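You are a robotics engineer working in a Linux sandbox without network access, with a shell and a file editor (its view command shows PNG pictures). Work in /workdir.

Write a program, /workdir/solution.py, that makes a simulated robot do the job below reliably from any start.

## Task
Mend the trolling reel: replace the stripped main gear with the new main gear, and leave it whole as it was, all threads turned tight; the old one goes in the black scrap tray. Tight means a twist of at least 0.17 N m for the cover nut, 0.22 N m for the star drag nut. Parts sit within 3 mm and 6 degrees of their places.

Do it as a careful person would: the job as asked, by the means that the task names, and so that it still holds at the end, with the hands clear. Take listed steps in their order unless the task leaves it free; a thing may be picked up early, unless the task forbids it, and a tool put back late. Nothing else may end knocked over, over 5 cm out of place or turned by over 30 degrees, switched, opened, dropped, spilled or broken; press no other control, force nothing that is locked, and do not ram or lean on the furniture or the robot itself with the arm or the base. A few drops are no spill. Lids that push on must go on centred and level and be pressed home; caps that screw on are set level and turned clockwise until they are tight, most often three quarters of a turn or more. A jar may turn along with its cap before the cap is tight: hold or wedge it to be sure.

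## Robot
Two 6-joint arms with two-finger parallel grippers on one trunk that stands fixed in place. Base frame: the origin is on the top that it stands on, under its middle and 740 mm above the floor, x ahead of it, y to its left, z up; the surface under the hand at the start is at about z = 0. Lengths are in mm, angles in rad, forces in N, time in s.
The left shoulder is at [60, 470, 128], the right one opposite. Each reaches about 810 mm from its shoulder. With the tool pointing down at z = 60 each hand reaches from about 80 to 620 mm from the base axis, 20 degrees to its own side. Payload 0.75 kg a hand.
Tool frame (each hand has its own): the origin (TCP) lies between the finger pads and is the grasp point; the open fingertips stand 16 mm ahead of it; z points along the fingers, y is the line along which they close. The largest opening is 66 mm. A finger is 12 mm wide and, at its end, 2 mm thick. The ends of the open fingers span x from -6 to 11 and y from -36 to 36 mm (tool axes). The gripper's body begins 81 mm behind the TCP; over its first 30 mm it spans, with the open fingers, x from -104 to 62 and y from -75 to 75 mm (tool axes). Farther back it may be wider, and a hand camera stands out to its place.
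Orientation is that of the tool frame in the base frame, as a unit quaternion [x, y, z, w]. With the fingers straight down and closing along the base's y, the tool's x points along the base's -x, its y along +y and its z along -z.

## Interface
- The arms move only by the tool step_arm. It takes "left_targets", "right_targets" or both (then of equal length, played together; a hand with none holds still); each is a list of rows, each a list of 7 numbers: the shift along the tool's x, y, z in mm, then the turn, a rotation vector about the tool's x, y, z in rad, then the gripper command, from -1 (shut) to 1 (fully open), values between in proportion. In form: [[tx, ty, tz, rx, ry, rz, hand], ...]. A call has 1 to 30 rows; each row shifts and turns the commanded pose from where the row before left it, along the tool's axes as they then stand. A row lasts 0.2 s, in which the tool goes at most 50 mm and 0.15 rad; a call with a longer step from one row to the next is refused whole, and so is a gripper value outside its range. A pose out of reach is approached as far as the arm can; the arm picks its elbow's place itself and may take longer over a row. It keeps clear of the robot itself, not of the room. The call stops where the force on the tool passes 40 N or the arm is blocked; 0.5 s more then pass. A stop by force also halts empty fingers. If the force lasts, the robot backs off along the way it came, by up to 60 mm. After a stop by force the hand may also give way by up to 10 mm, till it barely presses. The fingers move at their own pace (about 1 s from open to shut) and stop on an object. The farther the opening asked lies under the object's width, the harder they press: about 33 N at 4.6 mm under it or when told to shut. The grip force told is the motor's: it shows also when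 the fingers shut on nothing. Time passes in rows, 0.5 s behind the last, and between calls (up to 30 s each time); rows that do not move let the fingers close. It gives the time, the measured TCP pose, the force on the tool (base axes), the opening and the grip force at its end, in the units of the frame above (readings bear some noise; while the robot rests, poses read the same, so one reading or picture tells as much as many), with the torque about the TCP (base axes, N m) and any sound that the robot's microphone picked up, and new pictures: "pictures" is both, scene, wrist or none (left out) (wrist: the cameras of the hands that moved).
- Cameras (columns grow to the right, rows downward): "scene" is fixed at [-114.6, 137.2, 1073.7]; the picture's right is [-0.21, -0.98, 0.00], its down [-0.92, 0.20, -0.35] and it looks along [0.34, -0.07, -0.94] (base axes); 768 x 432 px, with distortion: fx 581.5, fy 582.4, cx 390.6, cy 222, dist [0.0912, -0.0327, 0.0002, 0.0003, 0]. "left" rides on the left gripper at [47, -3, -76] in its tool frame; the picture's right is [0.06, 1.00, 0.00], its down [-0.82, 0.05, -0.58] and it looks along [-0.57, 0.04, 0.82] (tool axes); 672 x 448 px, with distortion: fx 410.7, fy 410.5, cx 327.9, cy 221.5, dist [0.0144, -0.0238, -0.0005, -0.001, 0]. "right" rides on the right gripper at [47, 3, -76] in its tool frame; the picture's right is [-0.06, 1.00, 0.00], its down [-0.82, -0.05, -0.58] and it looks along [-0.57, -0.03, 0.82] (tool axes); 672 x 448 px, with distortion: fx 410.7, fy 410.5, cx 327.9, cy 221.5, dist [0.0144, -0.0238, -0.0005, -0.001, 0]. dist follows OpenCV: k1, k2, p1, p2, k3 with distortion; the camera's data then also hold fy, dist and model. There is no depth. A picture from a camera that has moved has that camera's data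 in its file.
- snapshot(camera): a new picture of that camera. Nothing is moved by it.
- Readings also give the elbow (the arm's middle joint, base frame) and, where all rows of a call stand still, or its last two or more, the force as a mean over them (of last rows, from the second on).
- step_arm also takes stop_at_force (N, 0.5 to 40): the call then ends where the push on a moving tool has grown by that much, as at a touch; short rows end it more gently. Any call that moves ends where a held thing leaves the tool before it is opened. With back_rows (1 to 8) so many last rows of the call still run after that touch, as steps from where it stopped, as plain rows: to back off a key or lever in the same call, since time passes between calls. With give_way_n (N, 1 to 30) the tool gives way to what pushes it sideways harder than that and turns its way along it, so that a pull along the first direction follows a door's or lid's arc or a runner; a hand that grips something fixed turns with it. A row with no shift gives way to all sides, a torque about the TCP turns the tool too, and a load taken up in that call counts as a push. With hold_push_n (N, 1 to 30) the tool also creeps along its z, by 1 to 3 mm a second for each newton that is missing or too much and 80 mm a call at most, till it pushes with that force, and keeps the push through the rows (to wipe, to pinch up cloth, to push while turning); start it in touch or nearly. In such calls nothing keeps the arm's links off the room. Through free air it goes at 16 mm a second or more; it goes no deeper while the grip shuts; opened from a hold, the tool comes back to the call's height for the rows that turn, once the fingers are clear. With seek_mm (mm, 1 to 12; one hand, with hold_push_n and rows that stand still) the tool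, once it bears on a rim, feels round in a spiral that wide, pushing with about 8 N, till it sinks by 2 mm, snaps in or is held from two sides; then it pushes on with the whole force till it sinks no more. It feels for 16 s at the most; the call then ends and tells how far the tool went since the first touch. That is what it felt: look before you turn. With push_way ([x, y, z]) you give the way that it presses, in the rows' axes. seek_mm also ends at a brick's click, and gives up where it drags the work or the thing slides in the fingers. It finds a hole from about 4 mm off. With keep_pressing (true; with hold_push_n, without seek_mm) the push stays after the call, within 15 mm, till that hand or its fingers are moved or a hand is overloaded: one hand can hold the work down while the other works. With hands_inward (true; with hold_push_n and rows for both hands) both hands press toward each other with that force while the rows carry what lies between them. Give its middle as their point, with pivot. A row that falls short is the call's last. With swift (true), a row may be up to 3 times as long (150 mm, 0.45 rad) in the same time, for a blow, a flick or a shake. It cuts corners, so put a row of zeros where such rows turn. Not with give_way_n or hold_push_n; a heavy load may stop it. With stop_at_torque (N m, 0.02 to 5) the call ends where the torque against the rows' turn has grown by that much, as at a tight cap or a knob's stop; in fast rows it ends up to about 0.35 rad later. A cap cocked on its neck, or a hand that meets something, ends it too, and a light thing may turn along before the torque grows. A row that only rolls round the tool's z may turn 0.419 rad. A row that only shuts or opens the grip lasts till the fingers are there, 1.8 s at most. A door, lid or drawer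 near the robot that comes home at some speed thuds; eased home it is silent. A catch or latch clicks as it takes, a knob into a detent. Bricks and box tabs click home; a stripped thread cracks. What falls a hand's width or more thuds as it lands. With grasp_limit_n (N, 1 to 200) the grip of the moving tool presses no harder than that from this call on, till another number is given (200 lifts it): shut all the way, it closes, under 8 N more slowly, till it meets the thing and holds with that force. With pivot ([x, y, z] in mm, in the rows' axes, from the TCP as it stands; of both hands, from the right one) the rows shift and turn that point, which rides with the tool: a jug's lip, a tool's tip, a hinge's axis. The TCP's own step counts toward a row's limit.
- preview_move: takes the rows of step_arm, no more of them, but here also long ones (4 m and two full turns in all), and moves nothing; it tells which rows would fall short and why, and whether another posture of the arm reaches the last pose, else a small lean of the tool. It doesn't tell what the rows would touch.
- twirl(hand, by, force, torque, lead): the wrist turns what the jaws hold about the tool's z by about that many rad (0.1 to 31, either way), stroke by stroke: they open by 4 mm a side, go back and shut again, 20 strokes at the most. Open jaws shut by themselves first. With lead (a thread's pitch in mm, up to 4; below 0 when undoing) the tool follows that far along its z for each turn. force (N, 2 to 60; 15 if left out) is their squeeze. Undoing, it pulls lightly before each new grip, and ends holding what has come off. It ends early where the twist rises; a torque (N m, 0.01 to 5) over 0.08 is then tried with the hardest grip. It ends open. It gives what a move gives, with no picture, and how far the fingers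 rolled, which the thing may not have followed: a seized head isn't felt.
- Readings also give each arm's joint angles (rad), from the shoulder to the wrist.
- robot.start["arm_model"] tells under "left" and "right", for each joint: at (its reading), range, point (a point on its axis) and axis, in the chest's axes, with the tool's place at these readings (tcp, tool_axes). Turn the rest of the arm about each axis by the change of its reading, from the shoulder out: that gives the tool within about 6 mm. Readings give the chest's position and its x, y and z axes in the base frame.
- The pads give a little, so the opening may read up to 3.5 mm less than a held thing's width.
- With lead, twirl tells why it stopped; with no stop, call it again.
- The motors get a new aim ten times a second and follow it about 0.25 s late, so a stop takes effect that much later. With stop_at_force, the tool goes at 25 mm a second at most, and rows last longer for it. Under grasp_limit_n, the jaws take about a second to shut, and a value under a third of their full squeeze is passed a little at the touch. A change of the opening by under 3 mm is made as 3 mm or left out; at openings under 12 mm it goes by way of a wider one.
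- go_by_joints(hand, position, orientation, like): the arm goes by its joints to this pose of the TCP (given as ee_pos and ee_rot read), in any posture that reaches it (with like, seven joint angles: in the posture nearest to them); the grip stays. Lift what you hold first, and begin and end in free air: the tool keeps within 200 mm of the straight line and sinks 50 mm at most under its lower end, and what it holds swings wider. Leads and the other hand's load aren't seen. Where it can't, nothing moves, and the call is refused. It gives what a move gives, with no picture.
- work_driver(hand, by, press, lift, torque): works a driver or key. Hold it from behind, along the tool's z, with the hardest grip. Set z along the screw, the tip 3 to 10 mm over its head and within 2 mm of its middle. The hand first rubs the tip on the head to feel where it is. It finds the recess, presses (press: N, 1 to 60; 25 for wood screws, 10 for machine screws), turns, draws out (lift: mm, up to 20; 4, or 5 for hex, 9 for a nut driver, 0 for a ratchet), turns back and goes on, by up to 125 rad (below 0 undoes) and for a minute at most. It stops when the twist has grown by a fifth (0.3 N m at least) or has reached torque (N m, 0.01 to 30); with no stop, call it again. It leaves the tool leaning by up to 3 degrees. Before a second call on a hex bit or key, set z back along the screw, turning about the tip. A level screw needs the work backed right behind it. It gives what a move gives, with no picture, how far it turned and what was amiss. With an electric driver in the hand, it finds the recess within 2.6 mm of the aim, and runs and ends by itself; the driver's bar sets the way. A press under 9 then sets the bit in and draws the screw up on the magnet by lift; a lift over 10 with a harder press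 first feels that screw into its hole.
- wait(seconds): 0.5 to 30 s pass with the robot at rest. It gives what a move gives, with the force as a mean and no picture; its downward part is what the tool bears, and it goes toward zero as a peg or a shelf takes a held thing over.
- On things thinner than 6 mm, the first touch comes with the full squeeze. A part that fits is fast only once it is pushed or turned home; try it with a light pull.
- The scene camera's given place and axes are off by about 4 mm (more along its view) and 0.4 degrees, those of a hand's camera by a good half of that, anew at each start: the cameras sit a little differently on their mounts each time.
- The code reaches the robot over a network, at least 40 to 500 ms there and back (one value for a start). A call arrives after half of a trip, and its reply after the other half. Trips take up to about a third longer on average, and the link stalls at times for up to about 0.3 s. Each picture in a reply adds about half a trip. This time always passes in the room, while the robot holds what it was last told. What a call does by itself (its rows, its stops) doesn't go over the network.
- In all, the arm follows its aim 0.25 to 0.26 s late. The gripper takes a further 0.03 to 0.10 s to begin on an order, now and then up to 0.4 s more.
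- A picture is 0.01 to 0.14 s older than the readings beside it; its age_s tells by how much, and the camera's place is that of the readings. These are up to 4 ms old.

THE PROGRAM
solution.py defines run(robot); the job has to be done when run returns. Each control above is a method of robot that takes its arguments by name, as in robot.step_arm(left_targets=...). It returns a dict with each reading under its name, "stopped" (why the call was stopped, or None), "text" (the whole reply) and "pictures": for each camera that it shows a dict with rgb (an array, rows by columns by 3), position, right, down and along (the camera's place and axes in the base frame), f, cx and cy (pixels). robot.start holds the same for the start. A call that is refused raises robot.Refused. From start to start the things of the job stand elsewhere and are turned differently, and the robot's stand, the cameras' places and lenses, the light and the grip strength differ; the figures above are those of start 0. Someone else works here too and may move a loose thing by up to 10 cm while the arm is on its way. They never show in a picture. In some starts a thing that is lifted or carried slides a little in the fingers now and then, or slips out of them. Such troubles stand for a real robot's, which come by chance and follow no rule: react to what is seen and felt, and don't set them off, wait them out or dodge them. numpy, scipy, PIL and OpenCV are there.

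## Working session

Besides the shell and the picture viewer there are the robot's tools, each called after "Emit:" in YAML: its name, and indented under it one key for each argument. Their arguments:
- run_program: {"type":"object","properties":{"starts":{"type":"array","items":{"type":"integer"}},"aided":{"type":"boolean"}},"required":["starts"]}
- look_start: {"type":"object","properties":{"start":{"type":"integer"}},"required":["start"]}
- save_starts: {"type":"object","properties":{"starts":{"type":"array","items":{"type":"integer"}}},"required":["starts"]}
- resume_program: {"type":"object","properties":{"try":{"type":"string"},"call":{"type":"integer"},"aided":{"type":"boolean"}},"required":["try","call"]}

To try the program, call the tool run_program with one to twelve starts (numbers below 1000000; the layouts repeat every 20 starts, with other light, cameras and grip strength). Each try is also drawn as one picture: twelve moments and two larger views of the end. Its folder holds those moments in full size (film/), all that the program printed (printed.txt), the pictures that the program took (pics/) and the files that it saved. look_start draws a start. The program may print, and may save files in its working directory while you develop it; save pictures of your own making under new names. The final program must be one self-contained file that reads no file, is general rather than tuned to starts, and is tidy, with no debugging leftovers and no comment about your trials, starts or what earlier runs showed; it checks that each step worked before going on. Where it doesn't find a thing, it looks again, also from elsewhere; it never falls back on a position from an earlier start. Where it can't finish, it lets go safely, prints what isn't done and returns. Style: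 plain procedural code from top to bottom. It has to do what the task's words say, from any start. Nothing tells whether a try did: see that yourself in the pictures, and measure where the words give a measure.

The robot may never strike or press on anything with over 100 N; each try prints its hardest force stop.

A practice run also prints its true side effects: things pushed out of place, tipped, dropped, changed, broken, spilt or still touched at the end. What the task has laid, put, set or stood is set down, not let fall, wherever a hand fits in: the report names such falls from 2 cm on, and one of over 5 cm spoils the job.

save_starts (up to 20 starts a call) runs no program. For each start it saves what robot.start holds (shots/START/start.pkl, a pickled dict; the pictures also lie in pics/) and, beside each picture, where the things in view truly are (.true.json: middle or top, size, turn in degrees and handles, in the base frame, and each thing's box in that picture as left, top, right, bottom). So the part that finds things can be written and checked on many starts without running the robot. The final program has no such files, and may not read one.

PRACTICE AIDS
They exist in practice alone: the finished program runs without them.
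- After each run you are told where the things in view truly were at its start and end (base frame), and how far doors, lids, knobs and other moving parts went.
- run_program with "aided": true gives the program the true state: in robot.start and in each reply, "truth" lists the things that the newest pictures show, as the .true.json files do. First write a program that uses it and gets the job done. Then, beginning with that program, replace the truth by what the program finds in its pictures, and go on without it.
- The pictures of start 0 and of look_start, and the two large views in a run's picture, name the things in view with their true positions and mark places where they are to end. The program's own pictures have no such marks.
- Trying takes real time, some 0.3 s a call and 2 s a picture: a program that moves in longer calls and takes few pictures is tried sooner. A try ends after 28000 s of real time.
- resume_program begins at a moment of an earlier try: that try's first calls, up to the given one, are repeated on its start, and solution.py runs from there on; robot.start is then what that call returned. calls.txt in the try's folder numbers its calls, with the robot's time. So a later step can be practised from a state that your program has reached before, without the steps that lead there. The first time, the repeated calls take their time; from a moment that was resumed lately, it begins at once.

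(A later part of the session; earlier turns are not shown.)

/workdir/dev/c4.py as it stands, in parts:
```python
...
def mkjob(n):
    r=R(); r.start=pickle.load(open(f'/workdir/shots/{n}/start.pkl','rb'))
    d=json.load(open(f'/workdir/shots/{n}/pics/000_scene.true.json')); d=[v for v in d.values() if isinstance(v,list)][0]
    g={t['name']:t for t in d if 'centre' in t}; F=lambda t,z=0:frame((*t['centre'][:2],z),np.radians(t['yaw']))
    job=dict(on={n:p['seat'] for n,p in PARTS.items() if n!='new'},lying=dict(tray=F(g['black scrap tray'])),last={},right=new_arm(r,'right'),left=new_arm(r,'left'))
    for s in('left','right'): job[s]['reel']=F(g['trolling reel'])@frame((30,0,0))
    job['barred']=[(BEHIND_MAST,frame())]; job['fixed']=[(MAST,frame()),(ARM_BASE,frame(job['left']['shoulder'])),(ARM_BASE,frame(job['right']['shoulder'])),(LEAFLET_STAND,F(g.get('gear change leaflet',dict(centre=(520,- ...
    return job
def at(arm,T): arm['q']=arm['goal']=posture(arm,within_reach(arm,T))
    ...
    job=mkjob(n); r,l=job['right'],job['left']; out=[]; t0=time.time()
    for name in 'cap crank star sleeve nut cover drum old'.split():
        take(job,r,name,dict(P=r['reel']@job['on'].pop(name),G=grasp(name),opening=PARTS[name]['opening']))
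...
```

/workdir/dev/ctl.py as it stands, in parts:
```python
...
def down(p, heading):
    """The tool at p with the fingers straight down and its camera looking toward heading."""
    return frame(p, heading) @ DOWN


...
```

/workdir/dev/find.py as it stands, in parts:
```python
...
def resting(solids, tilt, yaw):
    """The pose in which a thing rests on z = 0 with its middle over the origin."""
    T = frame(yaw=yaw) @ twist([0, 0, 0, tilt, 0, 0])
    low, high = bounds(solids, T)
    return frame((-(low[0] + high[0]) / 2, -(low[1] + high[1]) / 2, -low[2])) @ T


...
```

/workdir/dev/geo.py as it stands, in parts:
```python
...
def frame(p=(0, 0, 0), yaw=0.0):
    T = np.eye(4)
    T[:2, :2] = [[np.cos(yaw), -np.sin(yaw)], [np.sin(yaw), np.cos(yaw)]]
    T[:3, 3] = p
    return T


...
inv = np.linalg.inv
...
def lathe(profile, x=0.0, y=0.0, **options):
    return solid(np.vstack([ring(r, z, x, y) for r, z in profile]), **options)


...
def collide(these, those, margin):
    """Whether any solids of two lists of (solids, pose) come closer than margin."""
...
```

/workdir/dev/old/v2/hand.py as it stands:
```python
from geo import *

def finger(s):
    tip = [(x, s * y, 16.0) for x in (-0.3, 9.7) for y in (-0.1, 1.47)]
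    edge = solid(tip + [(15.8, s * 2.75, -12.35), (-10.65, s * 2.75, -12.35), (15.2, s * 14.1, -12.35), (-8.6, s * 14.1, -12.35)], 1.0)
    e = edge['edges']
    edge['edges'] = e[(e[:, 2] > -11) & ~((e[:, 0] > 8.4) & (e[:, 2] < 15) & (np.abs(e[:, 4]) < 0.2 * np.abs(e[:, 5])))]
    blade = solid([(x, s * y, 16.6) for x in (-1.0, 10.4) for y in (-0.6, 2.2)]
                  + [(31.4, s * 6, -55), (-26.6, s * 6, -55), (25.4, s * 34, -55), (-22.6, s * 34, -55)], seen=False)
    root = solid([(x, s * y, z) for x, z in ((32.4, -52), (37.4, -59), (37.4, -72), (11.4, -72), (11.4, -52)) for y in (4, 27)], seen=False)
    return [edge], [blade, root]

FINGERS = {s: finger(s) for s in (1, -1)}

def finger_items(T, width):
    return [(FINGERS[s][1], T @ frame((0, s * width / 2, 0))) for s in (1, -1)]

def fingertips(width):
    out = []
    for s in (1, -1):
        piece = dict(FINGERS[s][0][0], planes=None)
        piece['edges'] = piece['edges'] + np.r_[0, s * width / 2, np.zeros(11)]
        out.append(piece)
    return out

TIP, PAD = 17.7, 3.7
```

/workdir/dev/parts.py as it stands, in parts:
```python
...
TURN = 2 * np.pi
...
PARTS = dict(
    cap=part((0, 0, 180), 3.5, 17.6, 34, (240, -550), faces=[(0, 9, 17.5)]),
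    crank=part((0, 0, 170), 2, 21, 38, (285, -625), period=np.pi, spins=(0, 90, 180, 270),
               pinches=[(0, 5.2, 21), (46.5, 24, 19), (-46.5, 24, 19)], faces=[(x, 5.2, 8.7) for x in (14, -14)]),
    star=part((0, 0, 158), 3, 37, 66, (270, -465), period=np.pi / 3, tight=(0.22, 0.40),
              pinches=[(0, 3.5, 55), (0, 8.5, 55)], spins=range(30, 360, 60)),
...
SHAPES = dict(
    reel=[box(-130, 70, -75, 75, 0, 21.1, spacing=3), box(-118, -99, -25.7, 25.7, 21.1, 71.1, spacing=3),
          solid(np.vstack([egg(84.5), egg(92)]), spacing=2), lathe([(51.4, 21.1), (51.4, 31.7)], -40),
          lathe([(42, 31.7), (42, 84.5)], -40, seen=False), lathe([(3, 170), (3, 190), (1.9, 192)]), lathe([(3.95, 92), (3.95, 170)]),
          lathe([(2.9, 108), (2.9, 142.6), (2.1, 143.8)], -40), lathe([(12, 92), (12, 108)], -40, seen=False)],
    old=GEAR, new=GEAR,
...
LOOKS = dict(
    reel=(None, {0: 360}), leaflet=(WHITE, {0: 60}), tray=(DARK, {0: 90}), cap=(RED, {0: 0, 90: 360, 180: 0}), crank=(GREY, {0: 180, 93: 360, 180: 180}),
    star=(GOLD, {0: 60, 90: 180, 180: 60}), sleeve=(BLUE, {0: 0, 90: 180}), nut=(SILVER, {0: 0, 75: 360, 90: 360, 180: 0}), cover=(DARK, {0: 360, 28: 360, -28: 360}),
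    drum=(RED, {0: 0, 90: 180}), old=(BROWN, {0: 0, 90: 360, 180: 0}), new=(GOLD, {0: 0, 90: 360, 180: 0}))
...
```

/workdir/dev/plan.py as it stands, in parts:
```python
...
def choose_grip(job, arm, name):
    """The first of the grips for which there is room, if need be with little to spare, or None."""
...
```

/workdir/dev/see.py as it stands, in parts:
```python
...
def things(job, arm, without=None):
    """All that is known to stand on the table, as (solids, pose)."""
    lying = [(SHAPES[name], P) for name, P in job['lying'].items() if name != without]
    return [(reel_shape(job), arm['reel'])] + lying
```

```bash
cd /workdir/dev; cat > c6.py <<'E'
from c4 import *
from find import resting
from collections import Counter
rng=np.random.default_rng(int(sys.argv[1])); order='cap crank star sleeve nut cover drum old'.split()
tally=Counter(); t00=time.time(); JOBS={}
import copy
while time.time()-t00<500:
    n=rng.integers(20); job=copy.deepcopy(JOBS.setdefault(n,JOBS.get(n) or mkjob(n))); r,l=job['right'],job['left']
    name=rng.choice(['crank','crank','crank','nut','nut','sleeve','cap','drum','star','old'])
    for m in order[:order.index(name)]: job['on'].pop(m); job['lying'][m]=frame(PARTS[m]['spot'])
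    job['on'].pop(name)
    tilt=rng.choice(list(LOOKS[name][1]))
    while True:
        c=r['reel'][:3,3]+rng.uniform(0,0.55)*(PARTS[name]['spot']-r['reel'][:3,3])
        p=c+(*rng.normal(size=2)*50,0)
        R=resting(SHAPES[name],np.radians(tilt),rng.uniform(0,TURN)); P=None
        for z in (0,4.2,21.3):
            Q=frame(p+(0,0,z))@R
            if not collide([(SHAPES[name],Q)],things(job,r)+job['fixed'],0.05):
                dot=[(([lathe([(1,-1),(1,1)])]),frame(p+(0,0,z)))]
                if z==0 or collide(dot,things(job,r),0): P=Q
                break
        if P is not None: break
    job['lying'][name]=P
    at(r,down((300,-470,300),0)); at(l,down((300,470,300),0))
    def can(job): return choose_grip(job,r,name) or choose_grip(job,l,name)
    res='ok'
    if not can(job):
        Tr=min((job['lying']['tray']@frame(yaw=k*TURN/4) for k in range(4)),key=lambda T:(inv(T)@P)[0,3])
        bare=dict(job,on={})
        res='tray' if can(dict(job,lying={**job['lying'],'tray':Tr@frame((25,0,0))})) else 'bare' if can(bare) else 'none'
        print(name,tilt,'z',z,'reel',(inv(r['reel'])@P)[:2,3].round(),'tray',(inv(job['lying']['tray'])@P)[:2,3].round(),'base',P[:2,3].round(),res,flush=True)
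    tally[res]+=1
print(tally)
E
export OMP_NUM_THREADS=1; (python3 c6.py 1 > /tmp/1.txt &  python3 c6.py 2 > /tmp/2.txt; wait); cat /tmp/1.txt /tmp/2.txt | sed 's/\.//g; s/  */ /g' | sort | paste - - | expand -t 80
```

```text
Counter({'ok': 669, 'none': 24, 'tray': 20, 'bare': 9})                         Counter({'ok': 847, 'tray': 20, 'bare': 17, 'none': 17})
cap 0 z 0 reel [104 -30] tray [-85 6] base [ 186 -199] tray                     cap 0 z 0 reel [117 5] tray [-84 -11] base [ 159 -190] tray
cap 0 z 213 reel [29 16] tray [-186 65] base [205 -46] bare                     cap 0 z 213 reel [32 -1] tray [-180 -57] base [ 177 -147] bare
cap 0 z 213 reel [35 6] tray [-177 57] base [196 -55] bare                      cap 0 z 42 reel [118 -68] tray [-53 -50] base [ 137 -226] none
cap 180 z 0 reel [ 83 -83] tray [-84 -27] base [ 162 -191] tray                 cap 180 z 0 reel [261 79] tray [85 -7] base [ 188 -366] tray
cap 180 z 213 reel [ 1 -56] tray [-235 -58] base [96 6] none                    cap 90 z 0 reel [ 84 -94] tray [-168 -133] base [ 57 -59] none
cap 90 z 0 reel [115 39] tray [-90 47] base [ 194 -139] tray                    cap 90 z 0 reel [129 72] tray [-85 37] base [ 209 -148] tray
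cap 90 z 0 reel [261 -23] tray [ 60 -105] base [ 88 -348] none                  cap 90 z 0 reel [278 -30] tray [ 96 -35] base [ 135 -322] tray
cap 90 z 0 reel [332 -17] tray [ 95 -13] base [ 130 -326] tray                  cap 90 z 213 reel [ 42 -10] tray [-140 -32] base [138 -86] bare
cap 90 z 213 reel [19 46] tray [-152 45] base [ 230 -118] bare                  cap 90 z 213 reel [25 12] tray [-172 27] base [ 210 -112] bare
cap 90 z 42 reel [117 48] tray [-56 23] base [ 219 -124] none                   cap 90 z 42 reel [256 -35] tray [57 2] base [ 227 -341] bare
cap 90 z 42 reel [260 7] tray [58 44] base [ 269 -340] tray                     crank 180 z 0 reel [107 18] tray [-130 18] base [ 169 -102] tray
crank 180 z 0 reel [382 86] tray [168 11] base [ 169 -399] none                 crank 180 z 213 reel [ 46 -61] tray [-133 -33] base [131 -47] none
crank 180 z 213 reel [ 56 -61] tray [-180 -82] base [128 -43] none              crank 93 z 0 reel [115 -77] tray [-132 -122] base [ 89 -91] bare
crank 93 z 0 reel [305 34] tray [ 83 -28] base [ 135 -312] none                 crank 93 z 0 reel [341 100] tray [95 52] base [ 214 -340] tray
crank 93 z 213 reel [ 61 -62] tray [-163 -88] base [169 -63] bare               crank 93 z 213 reel [ 71 -43] tray [-138 -33] base [112 -95] bare
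crank 93 z 213 reel [ 83 -15] tray [-167 -55] base [135 -69] none               crank 93 z 213 reel [ 9 -91] tray [-243 -128] base [70 15] none
crank 93 z 213 reel [18 89] tray [-200 65] base [321 -23] bare                  crank 93 z 213 reel [39 3] tray [-173 55] base [195 -59] none
crank 93 z 213 reel [42 85] tray [-160 97] base [241 -68] bare                  crank 93 z 213 reel [47 55] tray [-140 62] base [ 243 -132] none
crank 93 z 213 reel [59 48] tray [-147 70] base [ 252 -138] bare                crank 93 z 213 reel [63 52] tray [-145 75] base [ 257 -141] bare
crank 93 z 213 reel [63 60] tray [-108 39] base [239 -72] bare                  crank 93 z 213 reel [76 55] tray [-139 29] base [203 -93] bare
crank 93 z 213 reel [79 42] tray [-84 63] base [231 -87] bare                   crank 93 z 213 reel [80 14] tray [-126 -24] base [187 -95] bare
crank 93 z 213 reel [82 32] tray [-155 31] base [183 -77] bare                  drum 0 z 0 reel [ 4 -102] tray [-182 -56] base [ 84 -52] none
drum 0 z 42 reel [164 -37] tray [-42 46] base [ 188 -190] tray                  drum 90 z 0 reel [297 -48] tray [ 87 -49] base [ 104 -320] tray
drum 90 z 0 reel [78 93] tray [-89 51] base [ 234 -188] tray                    nut 0 z 42 reel [148 59] tray [-50 -53] base [ 171 -277] tray
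nut 180 z 213 reel [-15 -73] tray [-196 -88] base [120 26] none                 nut 75 z 0 reel [ 95 -15] tray [-86 -26] base [ 159 -184] none
nut 75 z 0 reel [122 49] tray [-95 15] base [ 187 -136] tray                    nut 75 z 0 reel [125 -95] tray [-83 30] base [ 229 -196] tray
nut 75 z 0 reel [152 39] tray [-96 -3] base [ 179 -144] tray                    nut 75 z 0 reel [78 84] tray [-101 -0] base [ 228 -230] tray
nut 75 z 213 reel [ -3 -69] tray [-233 -20] base [140 -49] bare                 nut 75 z 213 reel [ 11 -87] tray [-179 -39] base [101 -55] bare
nut 75 z 213 reel [33 20] tray [-211 74] base [235 -67] bare                    nut 75 z 42 reel [167 -32] tray [-37 -54] base [ 118 -237] tray
nut 90 z 0 reel [272 10] tray [ 93 -26] base [ 159 -363] tray                   nut 90 z 0 reel [294 -16] tray [ 86 -17] base [ 136 -318] tray
nut 90 z 42 reel [ 185 -103] tray [-29 58] base [ 257 -249] none                nut 90 z 42 reel [140 13] tray [-42 33] base [ 221 -231] none
old 90 z 0 reel [ 31 -98] tray [-222 -135] base [60 -6] none                    sleeve 0 z 0 reel [ -4 -104] tray [-189 -59] base [ 80 -45] none
sleeve 0 z 0 reel [ 71 -92] tray [-167 -116] base [ 60 -58] none                sleeve 0 z 0 reel [116 -16] tray [-84 9] base [ 229 -200] tray
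sleeve 90 z 0 reel [ 58 -90] tray [-153 -79] base [ 65 -80] none                sleeve 90 z 0 reel [260 67] tray [ 81 -18] base [ 177 -362] none
sleeve 90 z 0 reel [285 23] tray [108 -15] base [ 170 -378] tray                sleeve 90 z 0 reel [38 90] tray [-178 106] base [ 289 -109] bare
sleeve 90 z 0 reel [95 -9] tray [-107 -23] base [ 147 -167] tray                sleeve 90 z 213 reel [ 0 -51] tray [-177 -16] base [144 -1] none
sleeve 90 z 213 reel [ 19 -23] tray [-174 -47] base [ 130 -109] none            sleeve 90 z 213 reel [ 25 -21] tray [-197 -46] base [211 -28] none
sleeve 90 z 213 reel [ 3 37] tray [-205 52] base [239 -70] none                 sleeve 90 z 213 reel [ 7 -58] tray [-229 -60] base [95 0] none
sleeve 90 z 213 reel [36 29] tray [-162 21] base [ 190 -111] bare               sleeve 90 z 42 reel [184 -31] tray [-54 48] base [ 214 -225] none
sleeve 90 z 42 reel [281 -38] tray [43 56] base [ 225 -322] tray                star 0 z 213 reel [ 46 -27] tray [-132 -48] base [155 -41] tray
star 0 z 213 reel [43 33] tray [-130 12] base [215 -48] tray                    star 0 z 42 reel [ 167 -121] tray [-34 33] base [ 232 -245] tray
star 0 z 42 reel [148 -8] tray [-28 -35] base [ 158 -146] tray                  star 180 z 0 reel [ 56 102] tray [-113 26] base [ 255 -220] none
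star 180 z 213 reel [ 35 -17] tray [-173 -5] base [139 -58] bare                star 180 z 42 reel [199 97] tray [29 26] base [ 217 -307] tray
star 180 z 42 reel [228 67] tray [-19 22] base [ 196 -223] tray                 star 90 z 0 reel [ 88 101] tray [-102 82] base [ 252 -124] tray
star 90 z 0 reel [100 34] tray [-104 67] base [ 248 -181] bare                  star 90 z 0 reel [103 71] tray [-110 40] base [ 213 -123] tray
star 90 z 0 reel [109 53] tray [-101 87] base [ 268 -185] tray                  star 90 z 0 reel [132 166] tray [-17 94] base [ 306 -202] tray
star 90 z 0 reel [137 82] tray [-109 41] base [ 224 -136] tray                  star 90 z 0 reel [138 42] tray [-100 43] base [ 192 -132] tray
star 90 z 0 reel [157 121] tray [-6 99] base [ 284 -264] tray                   star 90 z 213 reel [ 27 -27] tray [-177 22] base [162 -55] none
star 90 z 213 reel [ 47 -18] tray [-203 -56] base [137 -32] none                star 90 z 213 reel [10 26] tray [-189 37] base [221 -95] none
star 90 z 213 reel [12 55] tray [-174 2] base [ 235 -158] none                  star 90 z 213 reel [15 49] tray [-190 61] base [245 -95] none
star 90 z 213 reel [30 46] tray [-186 27] base [203 -47] none                   star 90 z 213 reel [42 5] tray [-127 32] base [197 -47] none
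star 90 z 42 reel [160 -7] tray [-41 22] base [ 243 -243] none                  star 90 z 42 reel [169 117] tray [-3 34] base [ 247 -217] tray
star 90 z 42 reel [202 6] tray [ 1 -19] base [ 153 -274] none                   star 90 z 42 reel [220 131] tray [ 46 -20] base [ 198 -376] none
star 90 z 42 reel [243 -51] tray [38 52] base [ 196 -270] none                  
```

```bash
cd /workdir/dev; ls -la; wc -l geo.py kin.py hand.py parts.py ctl.py see.py plan.py find.py work.py harness.py main.py; cat b.sh build.sh
```

```text
total 400
drwxr-xr-x 3 agent agent  4096 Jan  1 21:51 .
drwxr-xr-x 9 agent agent  4096 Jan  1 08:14 ..
-rwxr-xr-x 1 agent agent   212 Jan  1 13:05 b.sh
-rwxr-xr-x 1 agent agent   132 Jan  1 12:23 build.sh
-rw-r--r-- 1 agent agent  2861 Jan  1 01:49 bundle.py
-rw-r--r-- 1 agent agent  1030 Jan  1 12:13 c1.py
-rw-r--r-- 1 agent agent  1206 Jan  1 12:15 c2.py
-rw-r--r-- 1 agent agent  1106 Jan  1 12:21 c3.py
-rw-r--r-- 1 agent agent  2716 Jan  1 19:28 c4.py
-rw-r--r-- 1 agent agent  2417 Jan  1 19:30 c5.py
-rw-r--r-- 1 agent agent  1819 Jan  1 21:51 c6.py
-rwxr-xr-x 1 agent agent   316 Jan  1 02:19 ck.sh
-rw-r--r-- 1 agent agent 11718 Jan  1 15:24 ctl.py
-rw-r--r-- 1 agent agent   241 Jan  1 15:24 ed.py
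-rwxr-xr-x 1 agent agent   240 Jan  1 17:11 ev.sh
-rw-r--r-- 1 agent agent  2110 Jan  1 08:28 f1.py
-rw-r--r-- 1 agent agent  1226 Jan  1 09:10 f2.py
-rw-r--r-- 1 agent agent  1017 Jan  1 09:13 f3.py
-rw-r--r-- 1 agent agent  1207 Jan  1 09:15 f4.py
-rw-r--r-- 1 agent agent   454 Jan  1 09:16 f5.py
-rw-r--r-- 1 agent agent   749 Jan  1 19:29 f6.py
-rw-r--r-- 1 agent agent   532 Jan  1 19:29 f7.py
-rw-r--r-- 1 agent agent   809 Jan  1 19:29 f8.py
-rw-r--r-- 1 agent agent   605 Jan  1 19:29 f9.py
-rw-r--r-- 1 agent agent 10987 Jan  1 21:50 find.py
-rw-r--r-- 1 agent agent  1118 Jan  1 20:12 g1.py
-rw-r--r-- 1 agent agent 11785 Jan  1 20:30 geo.py
-rw-r--r-- 1 agent agent  1735 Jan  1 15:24 hand.py
-rw-r--r-- 1 agent agent  2757 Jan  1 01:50 handeye.pkl
-rw-r--r-- 1 agent agent  4522 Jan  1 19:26 harness.py
-rw-r--r-- 1 agent agent  1826 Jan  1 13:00 kin.py
-rwxr-xr-x 1 agent agent   285 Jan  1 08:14 lg.sh
-rw-r--r-- 1 agent agent  4974 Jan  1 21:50 main.py
-rw-r--r-- 1 agent agent  1046 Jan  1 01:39 mont.py
drwxr-xr-x 3 agent agent  4096 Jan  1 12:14 old
-rw-r--r-- 1 agent agent  1467 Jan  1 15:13 p1.py
-rw-r--r-- 1 agent agent  1445 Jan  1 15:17 p2.py
-rw-r--r-- 1 agent agent   541 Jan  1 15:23 p3.py
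-rw-r--r-- 1 agent agent  6727 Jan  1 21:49 parts.py
-rw-r--r-- 1 agent agent  9073 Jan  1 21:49 plan.py
-rw-r--r-- 1 agent agent 17386 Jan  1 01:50 poses0.pkl
-rw-r--r-- 1 agent agent 18395 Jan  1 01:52 poses1.pkl
-rw-r--r-- 1 agent agent 18395 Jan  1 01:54 poses2.pkl
-rw-r--r-- 1 agent agent   333 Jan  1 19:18 real.py
-rw-r--r-- 1 agent agent  2074 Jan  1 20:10 s1.py
-rw-r--r-- 1 agent agent   932 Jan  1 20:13 s2.py
-rw-r--r-- 1 agent agent  1135 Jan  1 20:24 s3.py
-rw-r--r-- 1 agent agent   976 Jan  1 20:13 s4.py
-rw-r--r-- 1 agent agent   626 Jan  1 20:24 s5.py
-rw-r--r-- 1 agent agent  1252 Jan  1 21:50 s6.py
-rw-r--r-- 1 agent agent    81 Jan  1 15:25 sab.py
-rw-r--r-- 1 agent agent   671 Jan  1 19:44 sab2.py
-rw-r--r-- 1 agent agent 10893 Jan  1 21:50 see.py
-rw-r--r-- 1 agent agent   620 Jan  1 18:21 st1.py
-rw-r--r-- 1 agent agent  1310 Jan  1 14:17 t1.py
-rw-r--r-- 1 agent agent   914 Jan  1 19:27 t10.py
-rw-r--r-- 1 agent agent  1414 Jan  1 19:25 t2.py
-rw-r--r-- 1 agent agent   537 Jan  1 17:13 t3.py
-rw-r--r-- 1 agent agent  1745 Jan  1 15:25 t4.py
-rw-r--r-- 1 agent agent   413 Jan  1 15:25 t5.py
-rw-r--r-- 1 agent agent   974 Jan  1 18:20 t6.py
-rw-r--r-- 1 agent agent  1339 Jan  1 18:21 t7.py
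-rw-r--r-- 1 agent agent   820 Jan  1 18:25 t8.py
-rw-r--r-- 1 agent agent   584 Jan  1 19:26 t9.py
-rw-r--r-- 1 agent agent  1879 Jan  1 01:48 util.py
-rw-r--r-- 1 agent agent  1533 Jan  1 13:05 vw.py
-rw-r--r-- 1 agent agent 13201 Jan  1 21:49 work.py
-rw-r--r-- 1 agent agent   989 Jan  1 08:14 y1.py
-rw-r--r-- 1 agent agent  4568 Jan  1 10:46 y2.py
-rw-r--r-- 1 agent agent   996 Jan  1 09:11 y3.py
-rw-r--r-- 1 agent agent  1090 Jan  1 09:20 y4.py
  281 geo.py
   45 kin.py
   38 hand.py
   99 parts.py
  276 ctl.py
  209 see.py
  175 plan.py
  217 find.py
  308 work.py
   68 harness.py
  122 main.py
 1838 total
#!/bin/bash
cd /workdir/dev; ./build.sh geo.py kin.py hand.py parts.py ctl.py see.py plan.py find.py work.py harness.py ${MAIN:-main.py} $EXTRA; [ -n "$1" ] && ./ck.sh $1 $2; python3 -m py_compile ../solution.py
#!/bin/bash
cd /workdir/dev; cat "$@" | grep -v -E '^from (geo|kin|hand|util|ctl|parts|see|work|find|plan) import' > ../solution.py
```

```bash
cd /workdir/dev; cat geo.py kin.py hand.py parts.py
```

```text
from itertools import product
from operator import itemgetter

import cv2
import numpy as np
from scipy.spatial import ConvexHull
from scipy.spatial.transform import Rotation as Rot


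def frame(p=(0, 0, 0), yaw=0.0):
    T = np.eye(4)
    T[:2, :2] = [[np.cos(yaw), -np.sin(yaw)], [np.sin(yaw), np.cos(yaw)]]
    T[:3, 3] = p
    return T


def twist(v):
    T = np.eye(4)
    T[:3, :3] = Rot.from_rotvec(v[3:]).as_matrix()
    T[:3, 3] = v[:3]
    return T


def untwist(T):
    return np.r_[T[:3, 3], Rot.from_matrix(T[:3, :3]).as_rotvec()]


inv = np.linalg.inv
first = itemgetter(0)


def yaw_of(T):
    return np.arctan2(T[1, 0], T[0, 0])


def apply(T, p):
    return np.asarray(p, float) @ T[:3, :3].T + T[:3, 3]


def ring(r, z, x=0.0, y=0.0, n=48):
    a = np.arange(n) * 2 * np.pi / n
    return np.c_[x + r * np.cos(a), y + r * np.sin(a), np.full(n, float(z))]


def solid(points, spacing=1.5, seen=True):
    points = np.asarray(points, float)
    hull = ConvexHull(points)
    eq = hull.equations
    rows = []
    for f, corners in enumerate(hull.simplices):
        for k, g in enumerate(hull.neighbors[f]):
            if seen and g > f and eq[f, :3] @ eq[g, :3] < 0.99999:
                a, b = points[np.delete(corners, k)]
                length = np.linalg.norm(b - a)
                n = max(1, round(length / spacing))
                for s in (np.arange(n) + 0.5) / n:
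                    rows.append(np.r_[a + s * (b - a), (b - a) / n, eq[f, :3], eq[g, :3], eq[f, :3] @ eq[g, :3] < 0.8])
    middle = (points.max(0) + points.min(0)) / 2
    return dict(points=points[hull.vertices], planes=np.unique(eq.round(6), axis=0), edges=np.reshape(rows, (-1, 13)),
                middle=middle, radius=np.linalg.norm(points - middle, axis=1).max())


def lathe(profile, x=0.0, y=0.0, **options):
    return solid(np.vstack([ring(r, z, x, y) for r, z in profile]), **options)


def prism(outline, z0, z1, **options):
    return solid([(x, y, z) for x, y in outline for z in (z0, z1)], **options)


def box(x0, x1, y0, y1, z0, z1, **options):
    return prism([(x0, y0), (x1, y0), (x1, y1), (x0, y1)], z0, z1, **options)


def mark(r, z, x=0.0, y=0.0, up=1):
    p = ring(r, z, x, y, 32)
    step = (np.roll(p, -1, 0) - np.roll(p, 1, 0)) / 2
    return dict(points=p, planes=None, edges=np.c_[p, step, np.tile([0, 0, up, 0, 0, up, 1], (32, 1))])


def placed(solids, T):
    out = []
    for s in solids:
        e, R = s['edges'], T[:3, :3]
        s = dict(s, points=apply(T, s['points']), edges=np.c_[apply(T, e[:, :3]), e[:, 3:6] @ R.T, e[:, 6:9] @ R.T, e[:, 9:12] @ R.T, e[:, 12]])
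        if s['planes'] is not None:
            normals = s['planes'][:, :3] @ R.T
            s.update(planes=np.c_[normals, s['planes'][:, 3] - normals @ T[:3, 3]], middle=apply(T, s['middle']))
        out.append(s)
    return out


def bounds(solids, T):
    p = apply(T, np.vstack([s['points'] for s in solids]))
    return p.min(0), p.max(0)


def collide(these, those, margin):
    """Whether any solids of two lists of (solids, pose) come closer than margin."""
    def apart(a, b, T):
        return (apply(T, a['points']) @ b['planes'][:, :3].T + b['planes'][:, 3]).min(0).max() > margin

    for (A, P), (B, Q) in product(these, those):
        T = inv(Q) @ P
        for a, b in product(A, B):
            if a['planes'] is not None and b['planes'] is not None:
                near = np.linalg.norm(apply(T, a['middle']) - b['middle']) < a['radius'] + b['radius'] + margin
                if near and not apart(a, b, T) and not apart(b, a, inv(T)):
                    return True
    return False


def sunk(solids, T, body):
    """How deep the corners of solids at T lie in another solid."""
    p = apply(T, np.vstack([s['points'] for s in solids]))
    return -(p @ body['planes'][:, :3].T + body['planes'][:, 3]).max(1).min()


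def project(cam, p):
    z = np.maximum(p[:, 2], 1.0)
    x, y = p[:, 0] / z, p[:, 1] / z
    k1, k2, p1, p2, k3 = cam['dist']
    r2 = np.minimum(x * x + y * y, 1.3)
    s = 1 + r2 * (k1 + r2 * (k2 + r2 * k3))
    return np.c_[cam['f'] * (x * s + 2 * p1 * x * y + p2 * (r2 + 2 * x * x)) + cam['cx'],
                 cam['fy'] * (y * s + p1 * (r2 + 2 * y * y) + 2 * p2 * x * y) + cam['cy']]


def in_view(cam, p, margin=0):
    uv = project(cam, p)
    return (p[:, 2] > 20) & (uv > margin).all(1) & (uv < np.subtract(cam['rgb'].shape[1::-1], 1 + margin)).all(1)


def camera_pose(pic):
    T = np.eye(4)
    T[:3, :3] = Rot.from_matrix(np.c_[pic['right'], pic['down'], pic['along']]).as_matrix()
    T[:3, 3] = pic['position']
    return T


def depth_along(items, d, shrink=0.0):
    """items: (solids, pose in the camera's frame). Least multiple of each ray d at which it meets a solid."""
    best = np.full(len(d), np.inf)
    for solids, T in items:
        eye, way = inv(T)[:3, 3], d @ T[:3, :3]
        unit = way / np.linalg.norm(way, axis=1, keepdims=True)
        for s in solids:
            if s['planes'] is None:
                continue
            off = s['middle'] - eye
            near = np.flatnonzero(off @ off - np.maximum(unit @ off, 0) ** 2 < s['radius'] ** 2)
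            gap = -(s['planes'][:, :3] @ eye + s['planes'][:, 3]) - shrink
            rate = way[near] @ s['planes'][:, :3].T
            t = gap / np.where(np.abs(rate) < 1e-9, 1e-9, rate)
            enter = np.where(rate < -1e-9, t, 0).max(1, initial=0)
            leave = np.where(rate >= -1e-9, t, np.inf).min(1, initial=np.inf)
            best[near] = np.minimum(best[near], np.where(enter < leave, enter, np.inf))
    return best


def visible_edges(cam, solids, T, others=(), margin=3):
    """Points and steps (own frame) of the edges of solids at T that the camera sees."""
    e = np.vstack([s['edges'] for s in solids])
    view = inv(T)[:3, 3] - e[:, :3]
    a, b = (view * e[:, 6:9]).sum(1) > 0, (view * e[:, 9:12]).sum(1) > 0
    e = e[(a != b) | (a & (e[:, 12] > 0))]
    e = e[in_view(cam, apply(T, e[:, :3]), margin)]
    e = e[depth_along([(solids, T), *others], apply(T, e[:, :3]), 0.12) > 1]
    return e[:, :3], e[:, 3:6]


def edge_image(cam):
    if 'edge' not in cam:
        cam['edge'] = cv2.GaussianBlur(np.log(cam['rgb'].astype(np.float32) + 25), (0, 0), 0.7)
    return cam['edge']


def edge_peaks(cam, uv, normal, reach):
    """Offsets along each normal at which the picture has an edge running the same way, and their strengths (0 to 1)."""
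    s = np.arange(-reach - 2, reach + 3, dtype=np.float32)
    along = normal[:, ::-1] * (1, -1)
    grid = (uv[:, None, None] + s[None, None, :, None] * normal[:, None, None]
            + np.array([-1.5, 0, 1.5])[None, :, None, None] * along[:, None, None]).astype(np.float32)
    values = cv2.remap(edge_image(cam), grid.reshape(len(uv), -1, 2), None, cv2.INTER_LINEAR,
                       borderMode=cv2.BORDER_REPLICATE).reshape(len(uv), 3, len(s), 3)
    line = values.mean(1)
    g = np.linalg.norm(line[:, 2:] - line[:, :-2], axis=2) / 2
    cross = np.linalg.norm(values[:, 2, 2:-2] - values[:, 0, 2:-2], axis=2) / 3
    a, b, c = g[:, :-2], g[:, 1:-1], g[:, 2:]
    offset = s[2:-2] + np.clip(0.5 * (a - c) / np.minimum(a - 2 * b + c, -1e-6), -0.5, 0.5)
    strength = ((b >= a) & (b > c)) * b ** 4 / (b ** 4 + 0.035 ** 4) * (0.5 + 0.5 * np.minimum(b / 0.2, 1)) / (1 + (cross / (0.45 * b + 1e-6)) ** 4)
    return offset, strength


def image_normals(cam, p, step):
    uv = project(cam, p)
    t = project(cam, p + step) - uv
    length = np.linalg.norm(t, axis=1) + 1e-9
    return uv, t[:, ::-1] * (-1, 1) / length[:, None], np.minimum(length / 5, 1)


def edge_misses(cam, p, step, sigma):
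    """For edge points p (camera frame): normals, the way to the picture's edge in px, and weights."""
    uv, normal, share = image_normals(cam, p, step)
    offset, strength = edge_peaks(cam, uv, normal, int(2.5 * sigma) + 2)
    w = strength * np.exp(-0.5 * (offset / sigma) ** 2)
    total = w.sum(1) + 1e-9
    return uv, normal, (w * offset).sum(1) / total, share * total / (total + 0.15), share


def edge_maps(cam, spread):
    """For 12 directions, how well each pixel lies on an edge with that normal, beyond the clutter round it."""
    if ('maps', spread) not in cam:
        gx, gy = (cv2.Sobel(edge_image(cam), cv2.CV_32F, dx, 1 - dx) / 8 for dx in (1, 0))
        xx, xy, yy = (gx * gx).sum(2), (gx * gy).sum(2), (gy * gy).sum(2)
        strength, angle = (xx + yy) / (xx + yy + 0.035 ** 2), np.arctan2(2 * xy, xx - yy)
        disk = cv2.getStructuringElement(cv2.MORPH_ELLIPSE, (2 * spread - 1, 2 * spread - 1))
        maps = []
        for k in range(12):
            m = cv2.dilate((strength * np.maximum(np.cos(angle - k * np.pi / 6), 0) ** 3).astype(np.float32), disk)
            maps.append(np.pad(cv2.GaussianBlur(m, (0, 0), 0.5 * spread) - 0.6 * cv2.GaussianBlur(m, (0, 0), 6 + 2 * spread), 1))
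        cam['maps', spread] = np.array(maps)
    return cam['maps', spread]


def tint_map(cam, tint):
    """1 where the picture lies between the two (hue, saturation, value) triples of tint, a half where glare hides the colour."""
    if tint not in cam:
        hsv = cv2.cvtColor(cv2.GaussianBlur(cam['rgb'].astype(np.float32) / 255, (0, 0), 0.8), cv2.COLOR_RGB2HSV)
        hsv[..., 0] = (hsv[..., 0] + 60) % 360 - 60
        cam[tint] = np.pad(np.maximum(cv2.inRange(hsv, *tint) > 0, 0.5 * (cam['rgb'][..., :2].min(2) > 240)), 1)
    return cam[tint]


def scan(cam, solids, T, shifts, spread, others=(), tint=None):
    """How well the edges and the colour of solids match the picture at T (camera frame) after each of the shifts."""
    def pixels(p):
        uv = project(cam, (shifts[:, None] + p).reshape(-1, 3)).reshape(len(shifts), -1, 2)
        uv = np.clip(uv + 1.5, 0, np.add(cam['rgb'].shape[1::-1], 1)).astype(int)
        return uv[..., 1], uv[..., 0]

    own, step = visible_edges(cam, solids, T, others, -200)
    if len(own) < 8:
        return np.zeros(len(shifts))
    pick = np.linspace(0, len(own) - 1, min(120, len(own))).astype(int)
    p = apply(T, own[pick])
    _, normal, share = image_normals(cam, p, step[pick] @ T[:3, :3].T)
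    kind = np.round(np.arctan2(normal[:, 1], normal[:, 0]) * 12 / np.pi).astype(int) % 12
    share = share / (np.bincount(kind, share)[kind] + share.sum() / 12)  # so that one long straight edge doesn't decide
    score = edge_maps(cam, spread)[(kind, *pixels(p))] @ share / share.sum()
    if not tint:
        return score
    middles = apply(T, [s['middle'] for s in solids if s['planes'] is not None])
    nearest = middles[np.linalg.norm(p[::5, None] - middles, axis=2).argmin(1)]
    return score * tint_map(cam, tint)[pixels(0.65 * p[::5] + 0.35 * nearest)].mean(1)


def pixel_jacobian(cam, p, normal):
    """Change of the picture's position along the normal for a shift of p (camera frame)."""
    n = normal * (cam['f'], cam['fy']) / p[:, 2:]
    return np.c_[n, -(n * p[:, :2]).sum(1) / p[:, 2]]


def fit_pose(cam, solids, T, sigmas, spread, others=(), prior=None):
    """Pose of solids in the camera's frame, from T on. spread: how far it may be off (own axes, mm and rad)."""
    prior = T if prior is None else prior
    stiff = np.diag(1 / np.square(spread))
    H = stiff
    for k, sigma in enumerate(sigmas):
        if k % 3 == 0:
            own, step = visible_edges(cam, solids, T, others)
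            if len(own) < 5:
                return T, 0.0, H
        p = apply(T, own)
        _, normal, miss, w, share = edge_misses(cam, p, step @ T[:3, :3].T, sigma)
        g = pixel_jacobian(cam, p, normal) @ T[:3, :3]
        J = np.c_[g, np.cross(own, g)]
        Jw = J.T * (w / max(1.5, sigma) ** 2)
        H = Jw @ J + stiff
        T = T @ twist(np.linalg.solve(H, Jw @ miss - stiff @ untwist(inv(prior) @ T)))
    return T, w.sum() / share.sum(), H
from geo import *


# ---------------------------------------------------------------- the arms' kinematics

JOINTS = [0, 1, 3, 4, 5, 6]  # of the seven readings, those that are real joints


def chain_of(start, side):
    m = start['arm_model'][side]
    chest = np.eye(4)
    chest[:3, :3], chest[:3, 3] = np.transpose(start['chest axes']), start['chest position']
    tool = np.eye(4)
    tool[:3, :3], tool[:3, 3] = Rot.from_matrix(np.transpose(m['tool_axes'])).as_matrix(), m['tcp']
    axes = np.array(m['axis'])[JOINTS] @ chest[:3, :3].T
    return dict(at=np.array(m['at'])[JOINTS], range=np.array(m['range'])[JOINTS], tool=chest @ tool,
                points=apply(chest, np.array(m['point'])[JOINTS]), axes=axes / np.linalg.norm(axes, axis=1, keepdims=True))


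def forward(chain, q):
    """The tool's pose at the joint angles q, and its Jacobian (shift of the TCP, turn) in the base frame."""
    T, points, axes = np.eye(4), [], []
    for point, axis, R in zip(chain['points'], chain['axes'], Rot.from_rotvec(chain['axes'] * (q - chain['at'])[:, None]).as_matrix()):
        points.append(apply(T, point))
        axes.append(T[:3, :3] @ axis)
        step = np.eye(4)
        step[:3, :3], step[:3, 3] = R, point - R @ point
        T = T @ step
    T = T @ chain['tool']
    return T, np.c_[np.cross(axes, T[:3, 3] - np.array(points)), axes].T


def gap(A, B):
    """Shift and turn, in the base frame, that take pose A to pose B."""
    return np.r_[B[:3, 3] - A[:3, 3], Rot.from_matrix(B[:3, :3] @ A[:3, :3].T).as_rotvec()]


def inverse(chain, T, q):
    for _ in range(40):
        now, J = forward(chain, q)
        step = np.linalg.lstsq(J, gap(now, T), rcond=None)[0]
        q = q + step * min(1, 0.4 / (np.abs(step).max() + 1e-12))
        if np.abs(step).max() < 1e-6:
            break
    return q
from geo import *


# ---------------------------------------------------------------- the hand

OPEN = 66.0
TIP, PAD = 17.7, 3.7  # the middle of the fingertips lies at x = PAD, z = TIP in the tool's frame


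def fingertip(s):
    """The edges of a finger's end that the hand's camera sees. s: 1 or -1, the finger's side."""
    piece = solid([(x, s * y, 16.0) for x in (-0.3, 9.7) for y in (-0.1, 1.47)]
                  + [(x, s * y, -12.35) for x, y in ((15.8, 2.75), (-10.65, 2.75), (15.2, 14.1), (-8.6, 14.1))], 1.0)
    e = piece['edges']
    faint = (e[:, 0] > 8.4) & (e[:, 2] < 15) & (np.abs(e[:, 4]) < 0.2 * np.abs(e[:, 5]))
    return dict(piece, planes=None, edges=e[(e[:, 2] > -11) & ~faint])


def finger(s):
    blade = solid([(x, s * y, 16.6) for x in (-1.0, 10.4) for y in (-0.6, 2.2)]
                  + [(x, s * y, -55) for x, y in ((31.4, 6), (-26.6, 6), (25.4, 34), (-22.6, 34))], seen=False)
    root = solid([(x, s * y, z) for x, z in ((32.4, -52), (37.4, -59), (37.4, -72), (11.4, -72), (11.4, -52)) for y in (4, 27)], seen=False)
    return [blade, root]


FINGERS = {s: finger(s) for s in (1, -1)}
HOUSING = [box(-108, 66, -79, 79, -245, -77, seen=False), box(30, 66, -25, 25, -81, -66, seen=False)]
MAST = [lathe([(50, 0), (50, 60)], seen=False), lathe([(28, 60), (28, 1000)], seen=False)]
BEHIND_MAST = [box(-400, 0, -30, 30, 0, 1000, seen=False)]
ARM_BASE = [lathe([(100, -128), (100, 72)], seen=False), box(-200, 0, -60, 60, -128, -50, seen=False)]  # from the shoulder


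def finger_items(T, width):
    return [(FINGERS[s], T @ frame((0, s * width / 2, 0))) for s in (1, -1)]


def fingertips(width):
    return [piece for s in (1, -1) for piece in placed([fingertip(s)], frame((0, s * width / 2, 0)))]
from geo import *


# ---------------------------------------------------------------- the reel and its parts
# The reel's frame stands on the table under the main shaft; the small threaded stub is at x = -40.
# A part's own frame lies on its underside, on the shaft that goes through it.

TURN = 2 * np.pi
PITCH, THREAD = 1.25, 8.0
SHAFT_TOP, STUB_TOP = 192.0, 143.8


def egg(z):
    return np.vstack([ring(52.2, z, -40, n=64), ring(36.2, z, n=64)])


def knob(x):
    return lathe([(8.6, 10), (10, 14.7), (10, 31.9), (7.1, 35.9)], x)


def leaflet():
    """A board that leans back on a stand. Its top edge is often out of the picture, and is left out."""
    board = solid([(x + 0.51 * z, y, z) for x in (0, 1) for y in (-210, 210) for z in (0, 265)], 6)
    return dict(board, edges=board['edges'][board['edges'][:, 2] < 264])


def part(seat, tips, width, opening, spot, across=0.0, period=None, tight=None, pinches=(), faces=(), spins=range(0, 360, 15)):
    """seat: its place on the reel. tips: the fingertips' height over its underside when it is held from above.
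    width, opening: of the fingers, on it and round it. spot: where it is laid aside. across: the hand's turn against it.
    period: the turn after which it looks the same. tight: the twist that it needs and the twist to aim at.
    pinches: the (x, z, width) at which it can be taken aslant, with the hand turned by any of spins (degrees).
    faces: the same, with the fingers closing along its z."""
    return dict(seat=frame(seat), tips=tips, width=width, opening=opening, spot=np.array([*spot, 0.0]), across=across, period=period,
                tight=tight, pinches=pinches or [(0, tips + 5.5, width)], faces=faces, spins=np.radians(spins))


GEAR_GRIPS = dict(pinches=[(0, 15, 25.2), (0, 4, 54)], faces=[(19, 4, 8), (-19, 4, 8)])
PARTS = dict(
    cap=part((0, 0, 180), 3.5, 17.6, 34, (240, -550), faces=[(0, 9, 17.5)]),
    crank=part((0, 0, 170), 2, 21, 38, (285, -625), period=np.pi, spins=(0, 90, 180, 270),
               pinches=[(0, 5.2, 21), (46.5, 24, 19), (-46.5, 24, 19)], faces=[(x, 5.2, 8.7) for x in (14, -14)]),
    star=part((0, 0, 158), 3, 37, 66, (270, -465), period=np.pi / 3, tight=(0.22, 0.40),
              pinches=[(0, 3.5, 55), (0, 8.5, 55)], spins=range(30, 360, 60)),
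    sleeve=part((0, 0, 142), 3.5, 16.4, 34, (290, -550), faces=[(0, 8, 15.5)]),
    nut=part((-40, 0, 130), 15.5, 22.6, 33, (340, -550), tight=(0.17, 0.30), pinches=[(0, 20.5, 22.6), (0, 6, 13.8)], faces=[(0, 12.5, 24.5)]),
    cover=part((0, 0, 92), 41, 41, 53, (445, -590), across=-np.pi / 2, period=TURN),
    drum=part((0, 0, 114), 2.5, 36.6, 54, (345, -465), faces=[(0, 5, 9.5)]),
    old=part((0, 0, 96), 10.5, 25.2, 42, (420, -480), **GEAR_GRIPS),
    new=part((0, 0, 96), 10.5, 25.2, 42, (420, -480), **GEAR_GRIPS))
TURNING_SPOT = np.array([390.0, -500, 0])  # for a part that can't be set down upright at once
TITLES = dict(reel='reel', leaflet='leaflet', tray='scrap tray', cap='crank cap', crank='crank', star='star drag nut', sleeve='spacer sleeve',
              nut='cover nut', cover='side cover', drum='drag drum', old='stripped gear', new='new gear')

STAR_ARM = solid([(x, s * y, z) for x, y in ((0, 5.6), (26.1, 3.3), (28, 0.1)) for s in (1, -1) for z in (1.8, 11.2)])
CRANK_BAR = solid(np.vstack([ring(r, z, x) for z in (0.9, 9.6) for r, x in ((11.2, 0), (7.1, 48.2), (7.1, -48.2))]))
TRAY_WALL = box(66, 70, -67, 67, 0, 30, seen=False)
TRAY_OUTLINE = solid(np.vstack([ring(8, z, sx * half, sy * half, 12) for half, z in ((58, 0), (61, 30)) for sx in (1, -1) for sy in (1, -1)]), 3)
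GEAR = [lathe([(26.8, 0), (26.8, 8)], seen=False), lathe([(13, 8), (13, 18)]), mark(5.65, 18.05), mark(5.65, -0.05, up=-1)]
SHAPES = dict(
    reel=[box(-130, 70, -75, 75, 0, 21.1, spacing=3), box(-118, -99, -25.7, 25.7, 21.1, 71.1, spacing=3),
          solid(np.vstack([egg(84.5), egg(92)]), spacing=2), lathe([(51.4, 21.1), (51.4, 31.7)], -40),
          lathe([(42, 31.7), (42, 84.5)], -40, seen=False), lathe([(3, 170), (3, 190), (1.9, 192)]), lathe([(3.95, 92), (3.95, 170)]),
          lathe([(2.9, 108), (2.9, 142.6), (2.1, 143.8)], -40), lathe([(12, 92), (12, 108)], -40, seen=False)],
    old=GEAR, new=GEAR,
    drum=[lathe([(19, 0), (19, 10)]), mark(5.7, 10.05), mark(5.7, -0.05, up=-1)],
    cover=[solid(np.vstack([egg(0), egg(38)]), spacing=2), lathe([(21, 38), (21, 50)]), mark(4.8, 50.05), mark(4.1, 38.05, -40)],
    nut=[lathe([(7.6, 0), (7.6, 15)]), lathe([(12, 15), (12, 25)]), mark(3.2, 25.05), mark(3.2, -0.05, up=-1)],
    sleeve=[lathe([(9, 0), (9, 16)]), mark(4.85, 16.05), mark(4.85, -0.05, up=-1)],
    star=[s for k in range(6) for s in placed([STAR_ARM], frame(yaw=k * TURN / 6))] + [lathe([(12, 0), (12, 12)]), mark(4.1, 12.05), mark(5.2, -0.05, up=-1)],
    crank=[knob(46.5), knob(-46.5), CRANK_BAR, mark(4.3, 9.65), mark(3.15, 0.85, up=-1)],
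    cap=[lathe([(9.5, 0), (9.5, 14.4), (9.2, 16.5), (2, 18)])],
    leaflet=[leaflet()],
    tray=[dict(TRAY_OUTLINE, planes=None), box(-66, 66, -66, 66, 0, 4, seen=False)]
    + [s for k in range(4) for s in placed([TRAY_WALL], frame(yaw=k * TURN / 4))])
# From afar a gear's teeth blur into a rim. The cap's groove and bore tell its ends apart.
FAR_GEAR = [lathe([(27, 0), (27, 8)]), *GEAR[1:]]
MARKED_CAP = [lathe([(9.4, 0), (9.4, 13.4)]), lathe([(9.3, 13.4), (9.1, 16.1), (2, 18)]), mark(3.4, -0.05, up=-1)]
NEAR_SHAPES = dict(SHAPES, cap=MARKED_CAP)
FAR_SHAPES = dict(NEAR_SHAPES, old=FAR_GEAR, new=FAR_GEAR)
LEAFLET_STAND = [solid([(x, y, z) for x, z in ((0, 0), (135, 270), (195, 0)) for y in (-220, 220)], seen=False)]

RED, BLUE = ((-20, .42, .15), (12, 1, 1)), ((205, .6, .15), (235, 1, 1))
GOLD, BROWN = ((36, .45, .15), (58, 1, 1)), ((16, .33, .15), (36, .7, 1))
WHITE = ((-60, 0, .6), (300, .25, 1))
GREY, SILVER, DARK = ((-60, 0, 0), (300, .3, 1)), ((-60, 0, .35), (300, .25, 1)), ((-60, 0, 0), (300, .3, .6))
# Each thing's colour, and the ways it can lie: its tilt, and the turn after which it then looks the same, in degrees.
LOOKS = dict(
    reel=(None, {0: 360}), leaflet=(WHITE, {0: 60}), tray=(DARK, {0: 90}), cap=(RED, {0: 0, 90: 360, 180: 0}), crank=(GREY, {0: 180, 93: 360, 180: 180}),
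    star=(GOLD, {0: 60, 90: 180, 180: 60}), sleeve=(BLUE, {0: 0, 90: 180}), nut=(SILVER, {0: 0, 75: 360, 90: 360, 180: 0}), cover=(DARK, {0: 360, 28: 360, -28: 360}),
    drum=(RED, {0: 0, 90: 180}), old=(BROWN, {0: 0, 90: 360, 180: 0}), new=(GOLD, {0: 0, 90: 360, 180: 0}))


def reel_shape(job, without=None):
    """The reel with the parts that are on it now."""
    return SHAPES['reel'] + [s for name, T in job['on'].items() if name != without for s in placed(SHAPES[name], T)]


def shaft_top(name):
    return STUB_TOP if name == 'nut' else SHAFT_TOP
```

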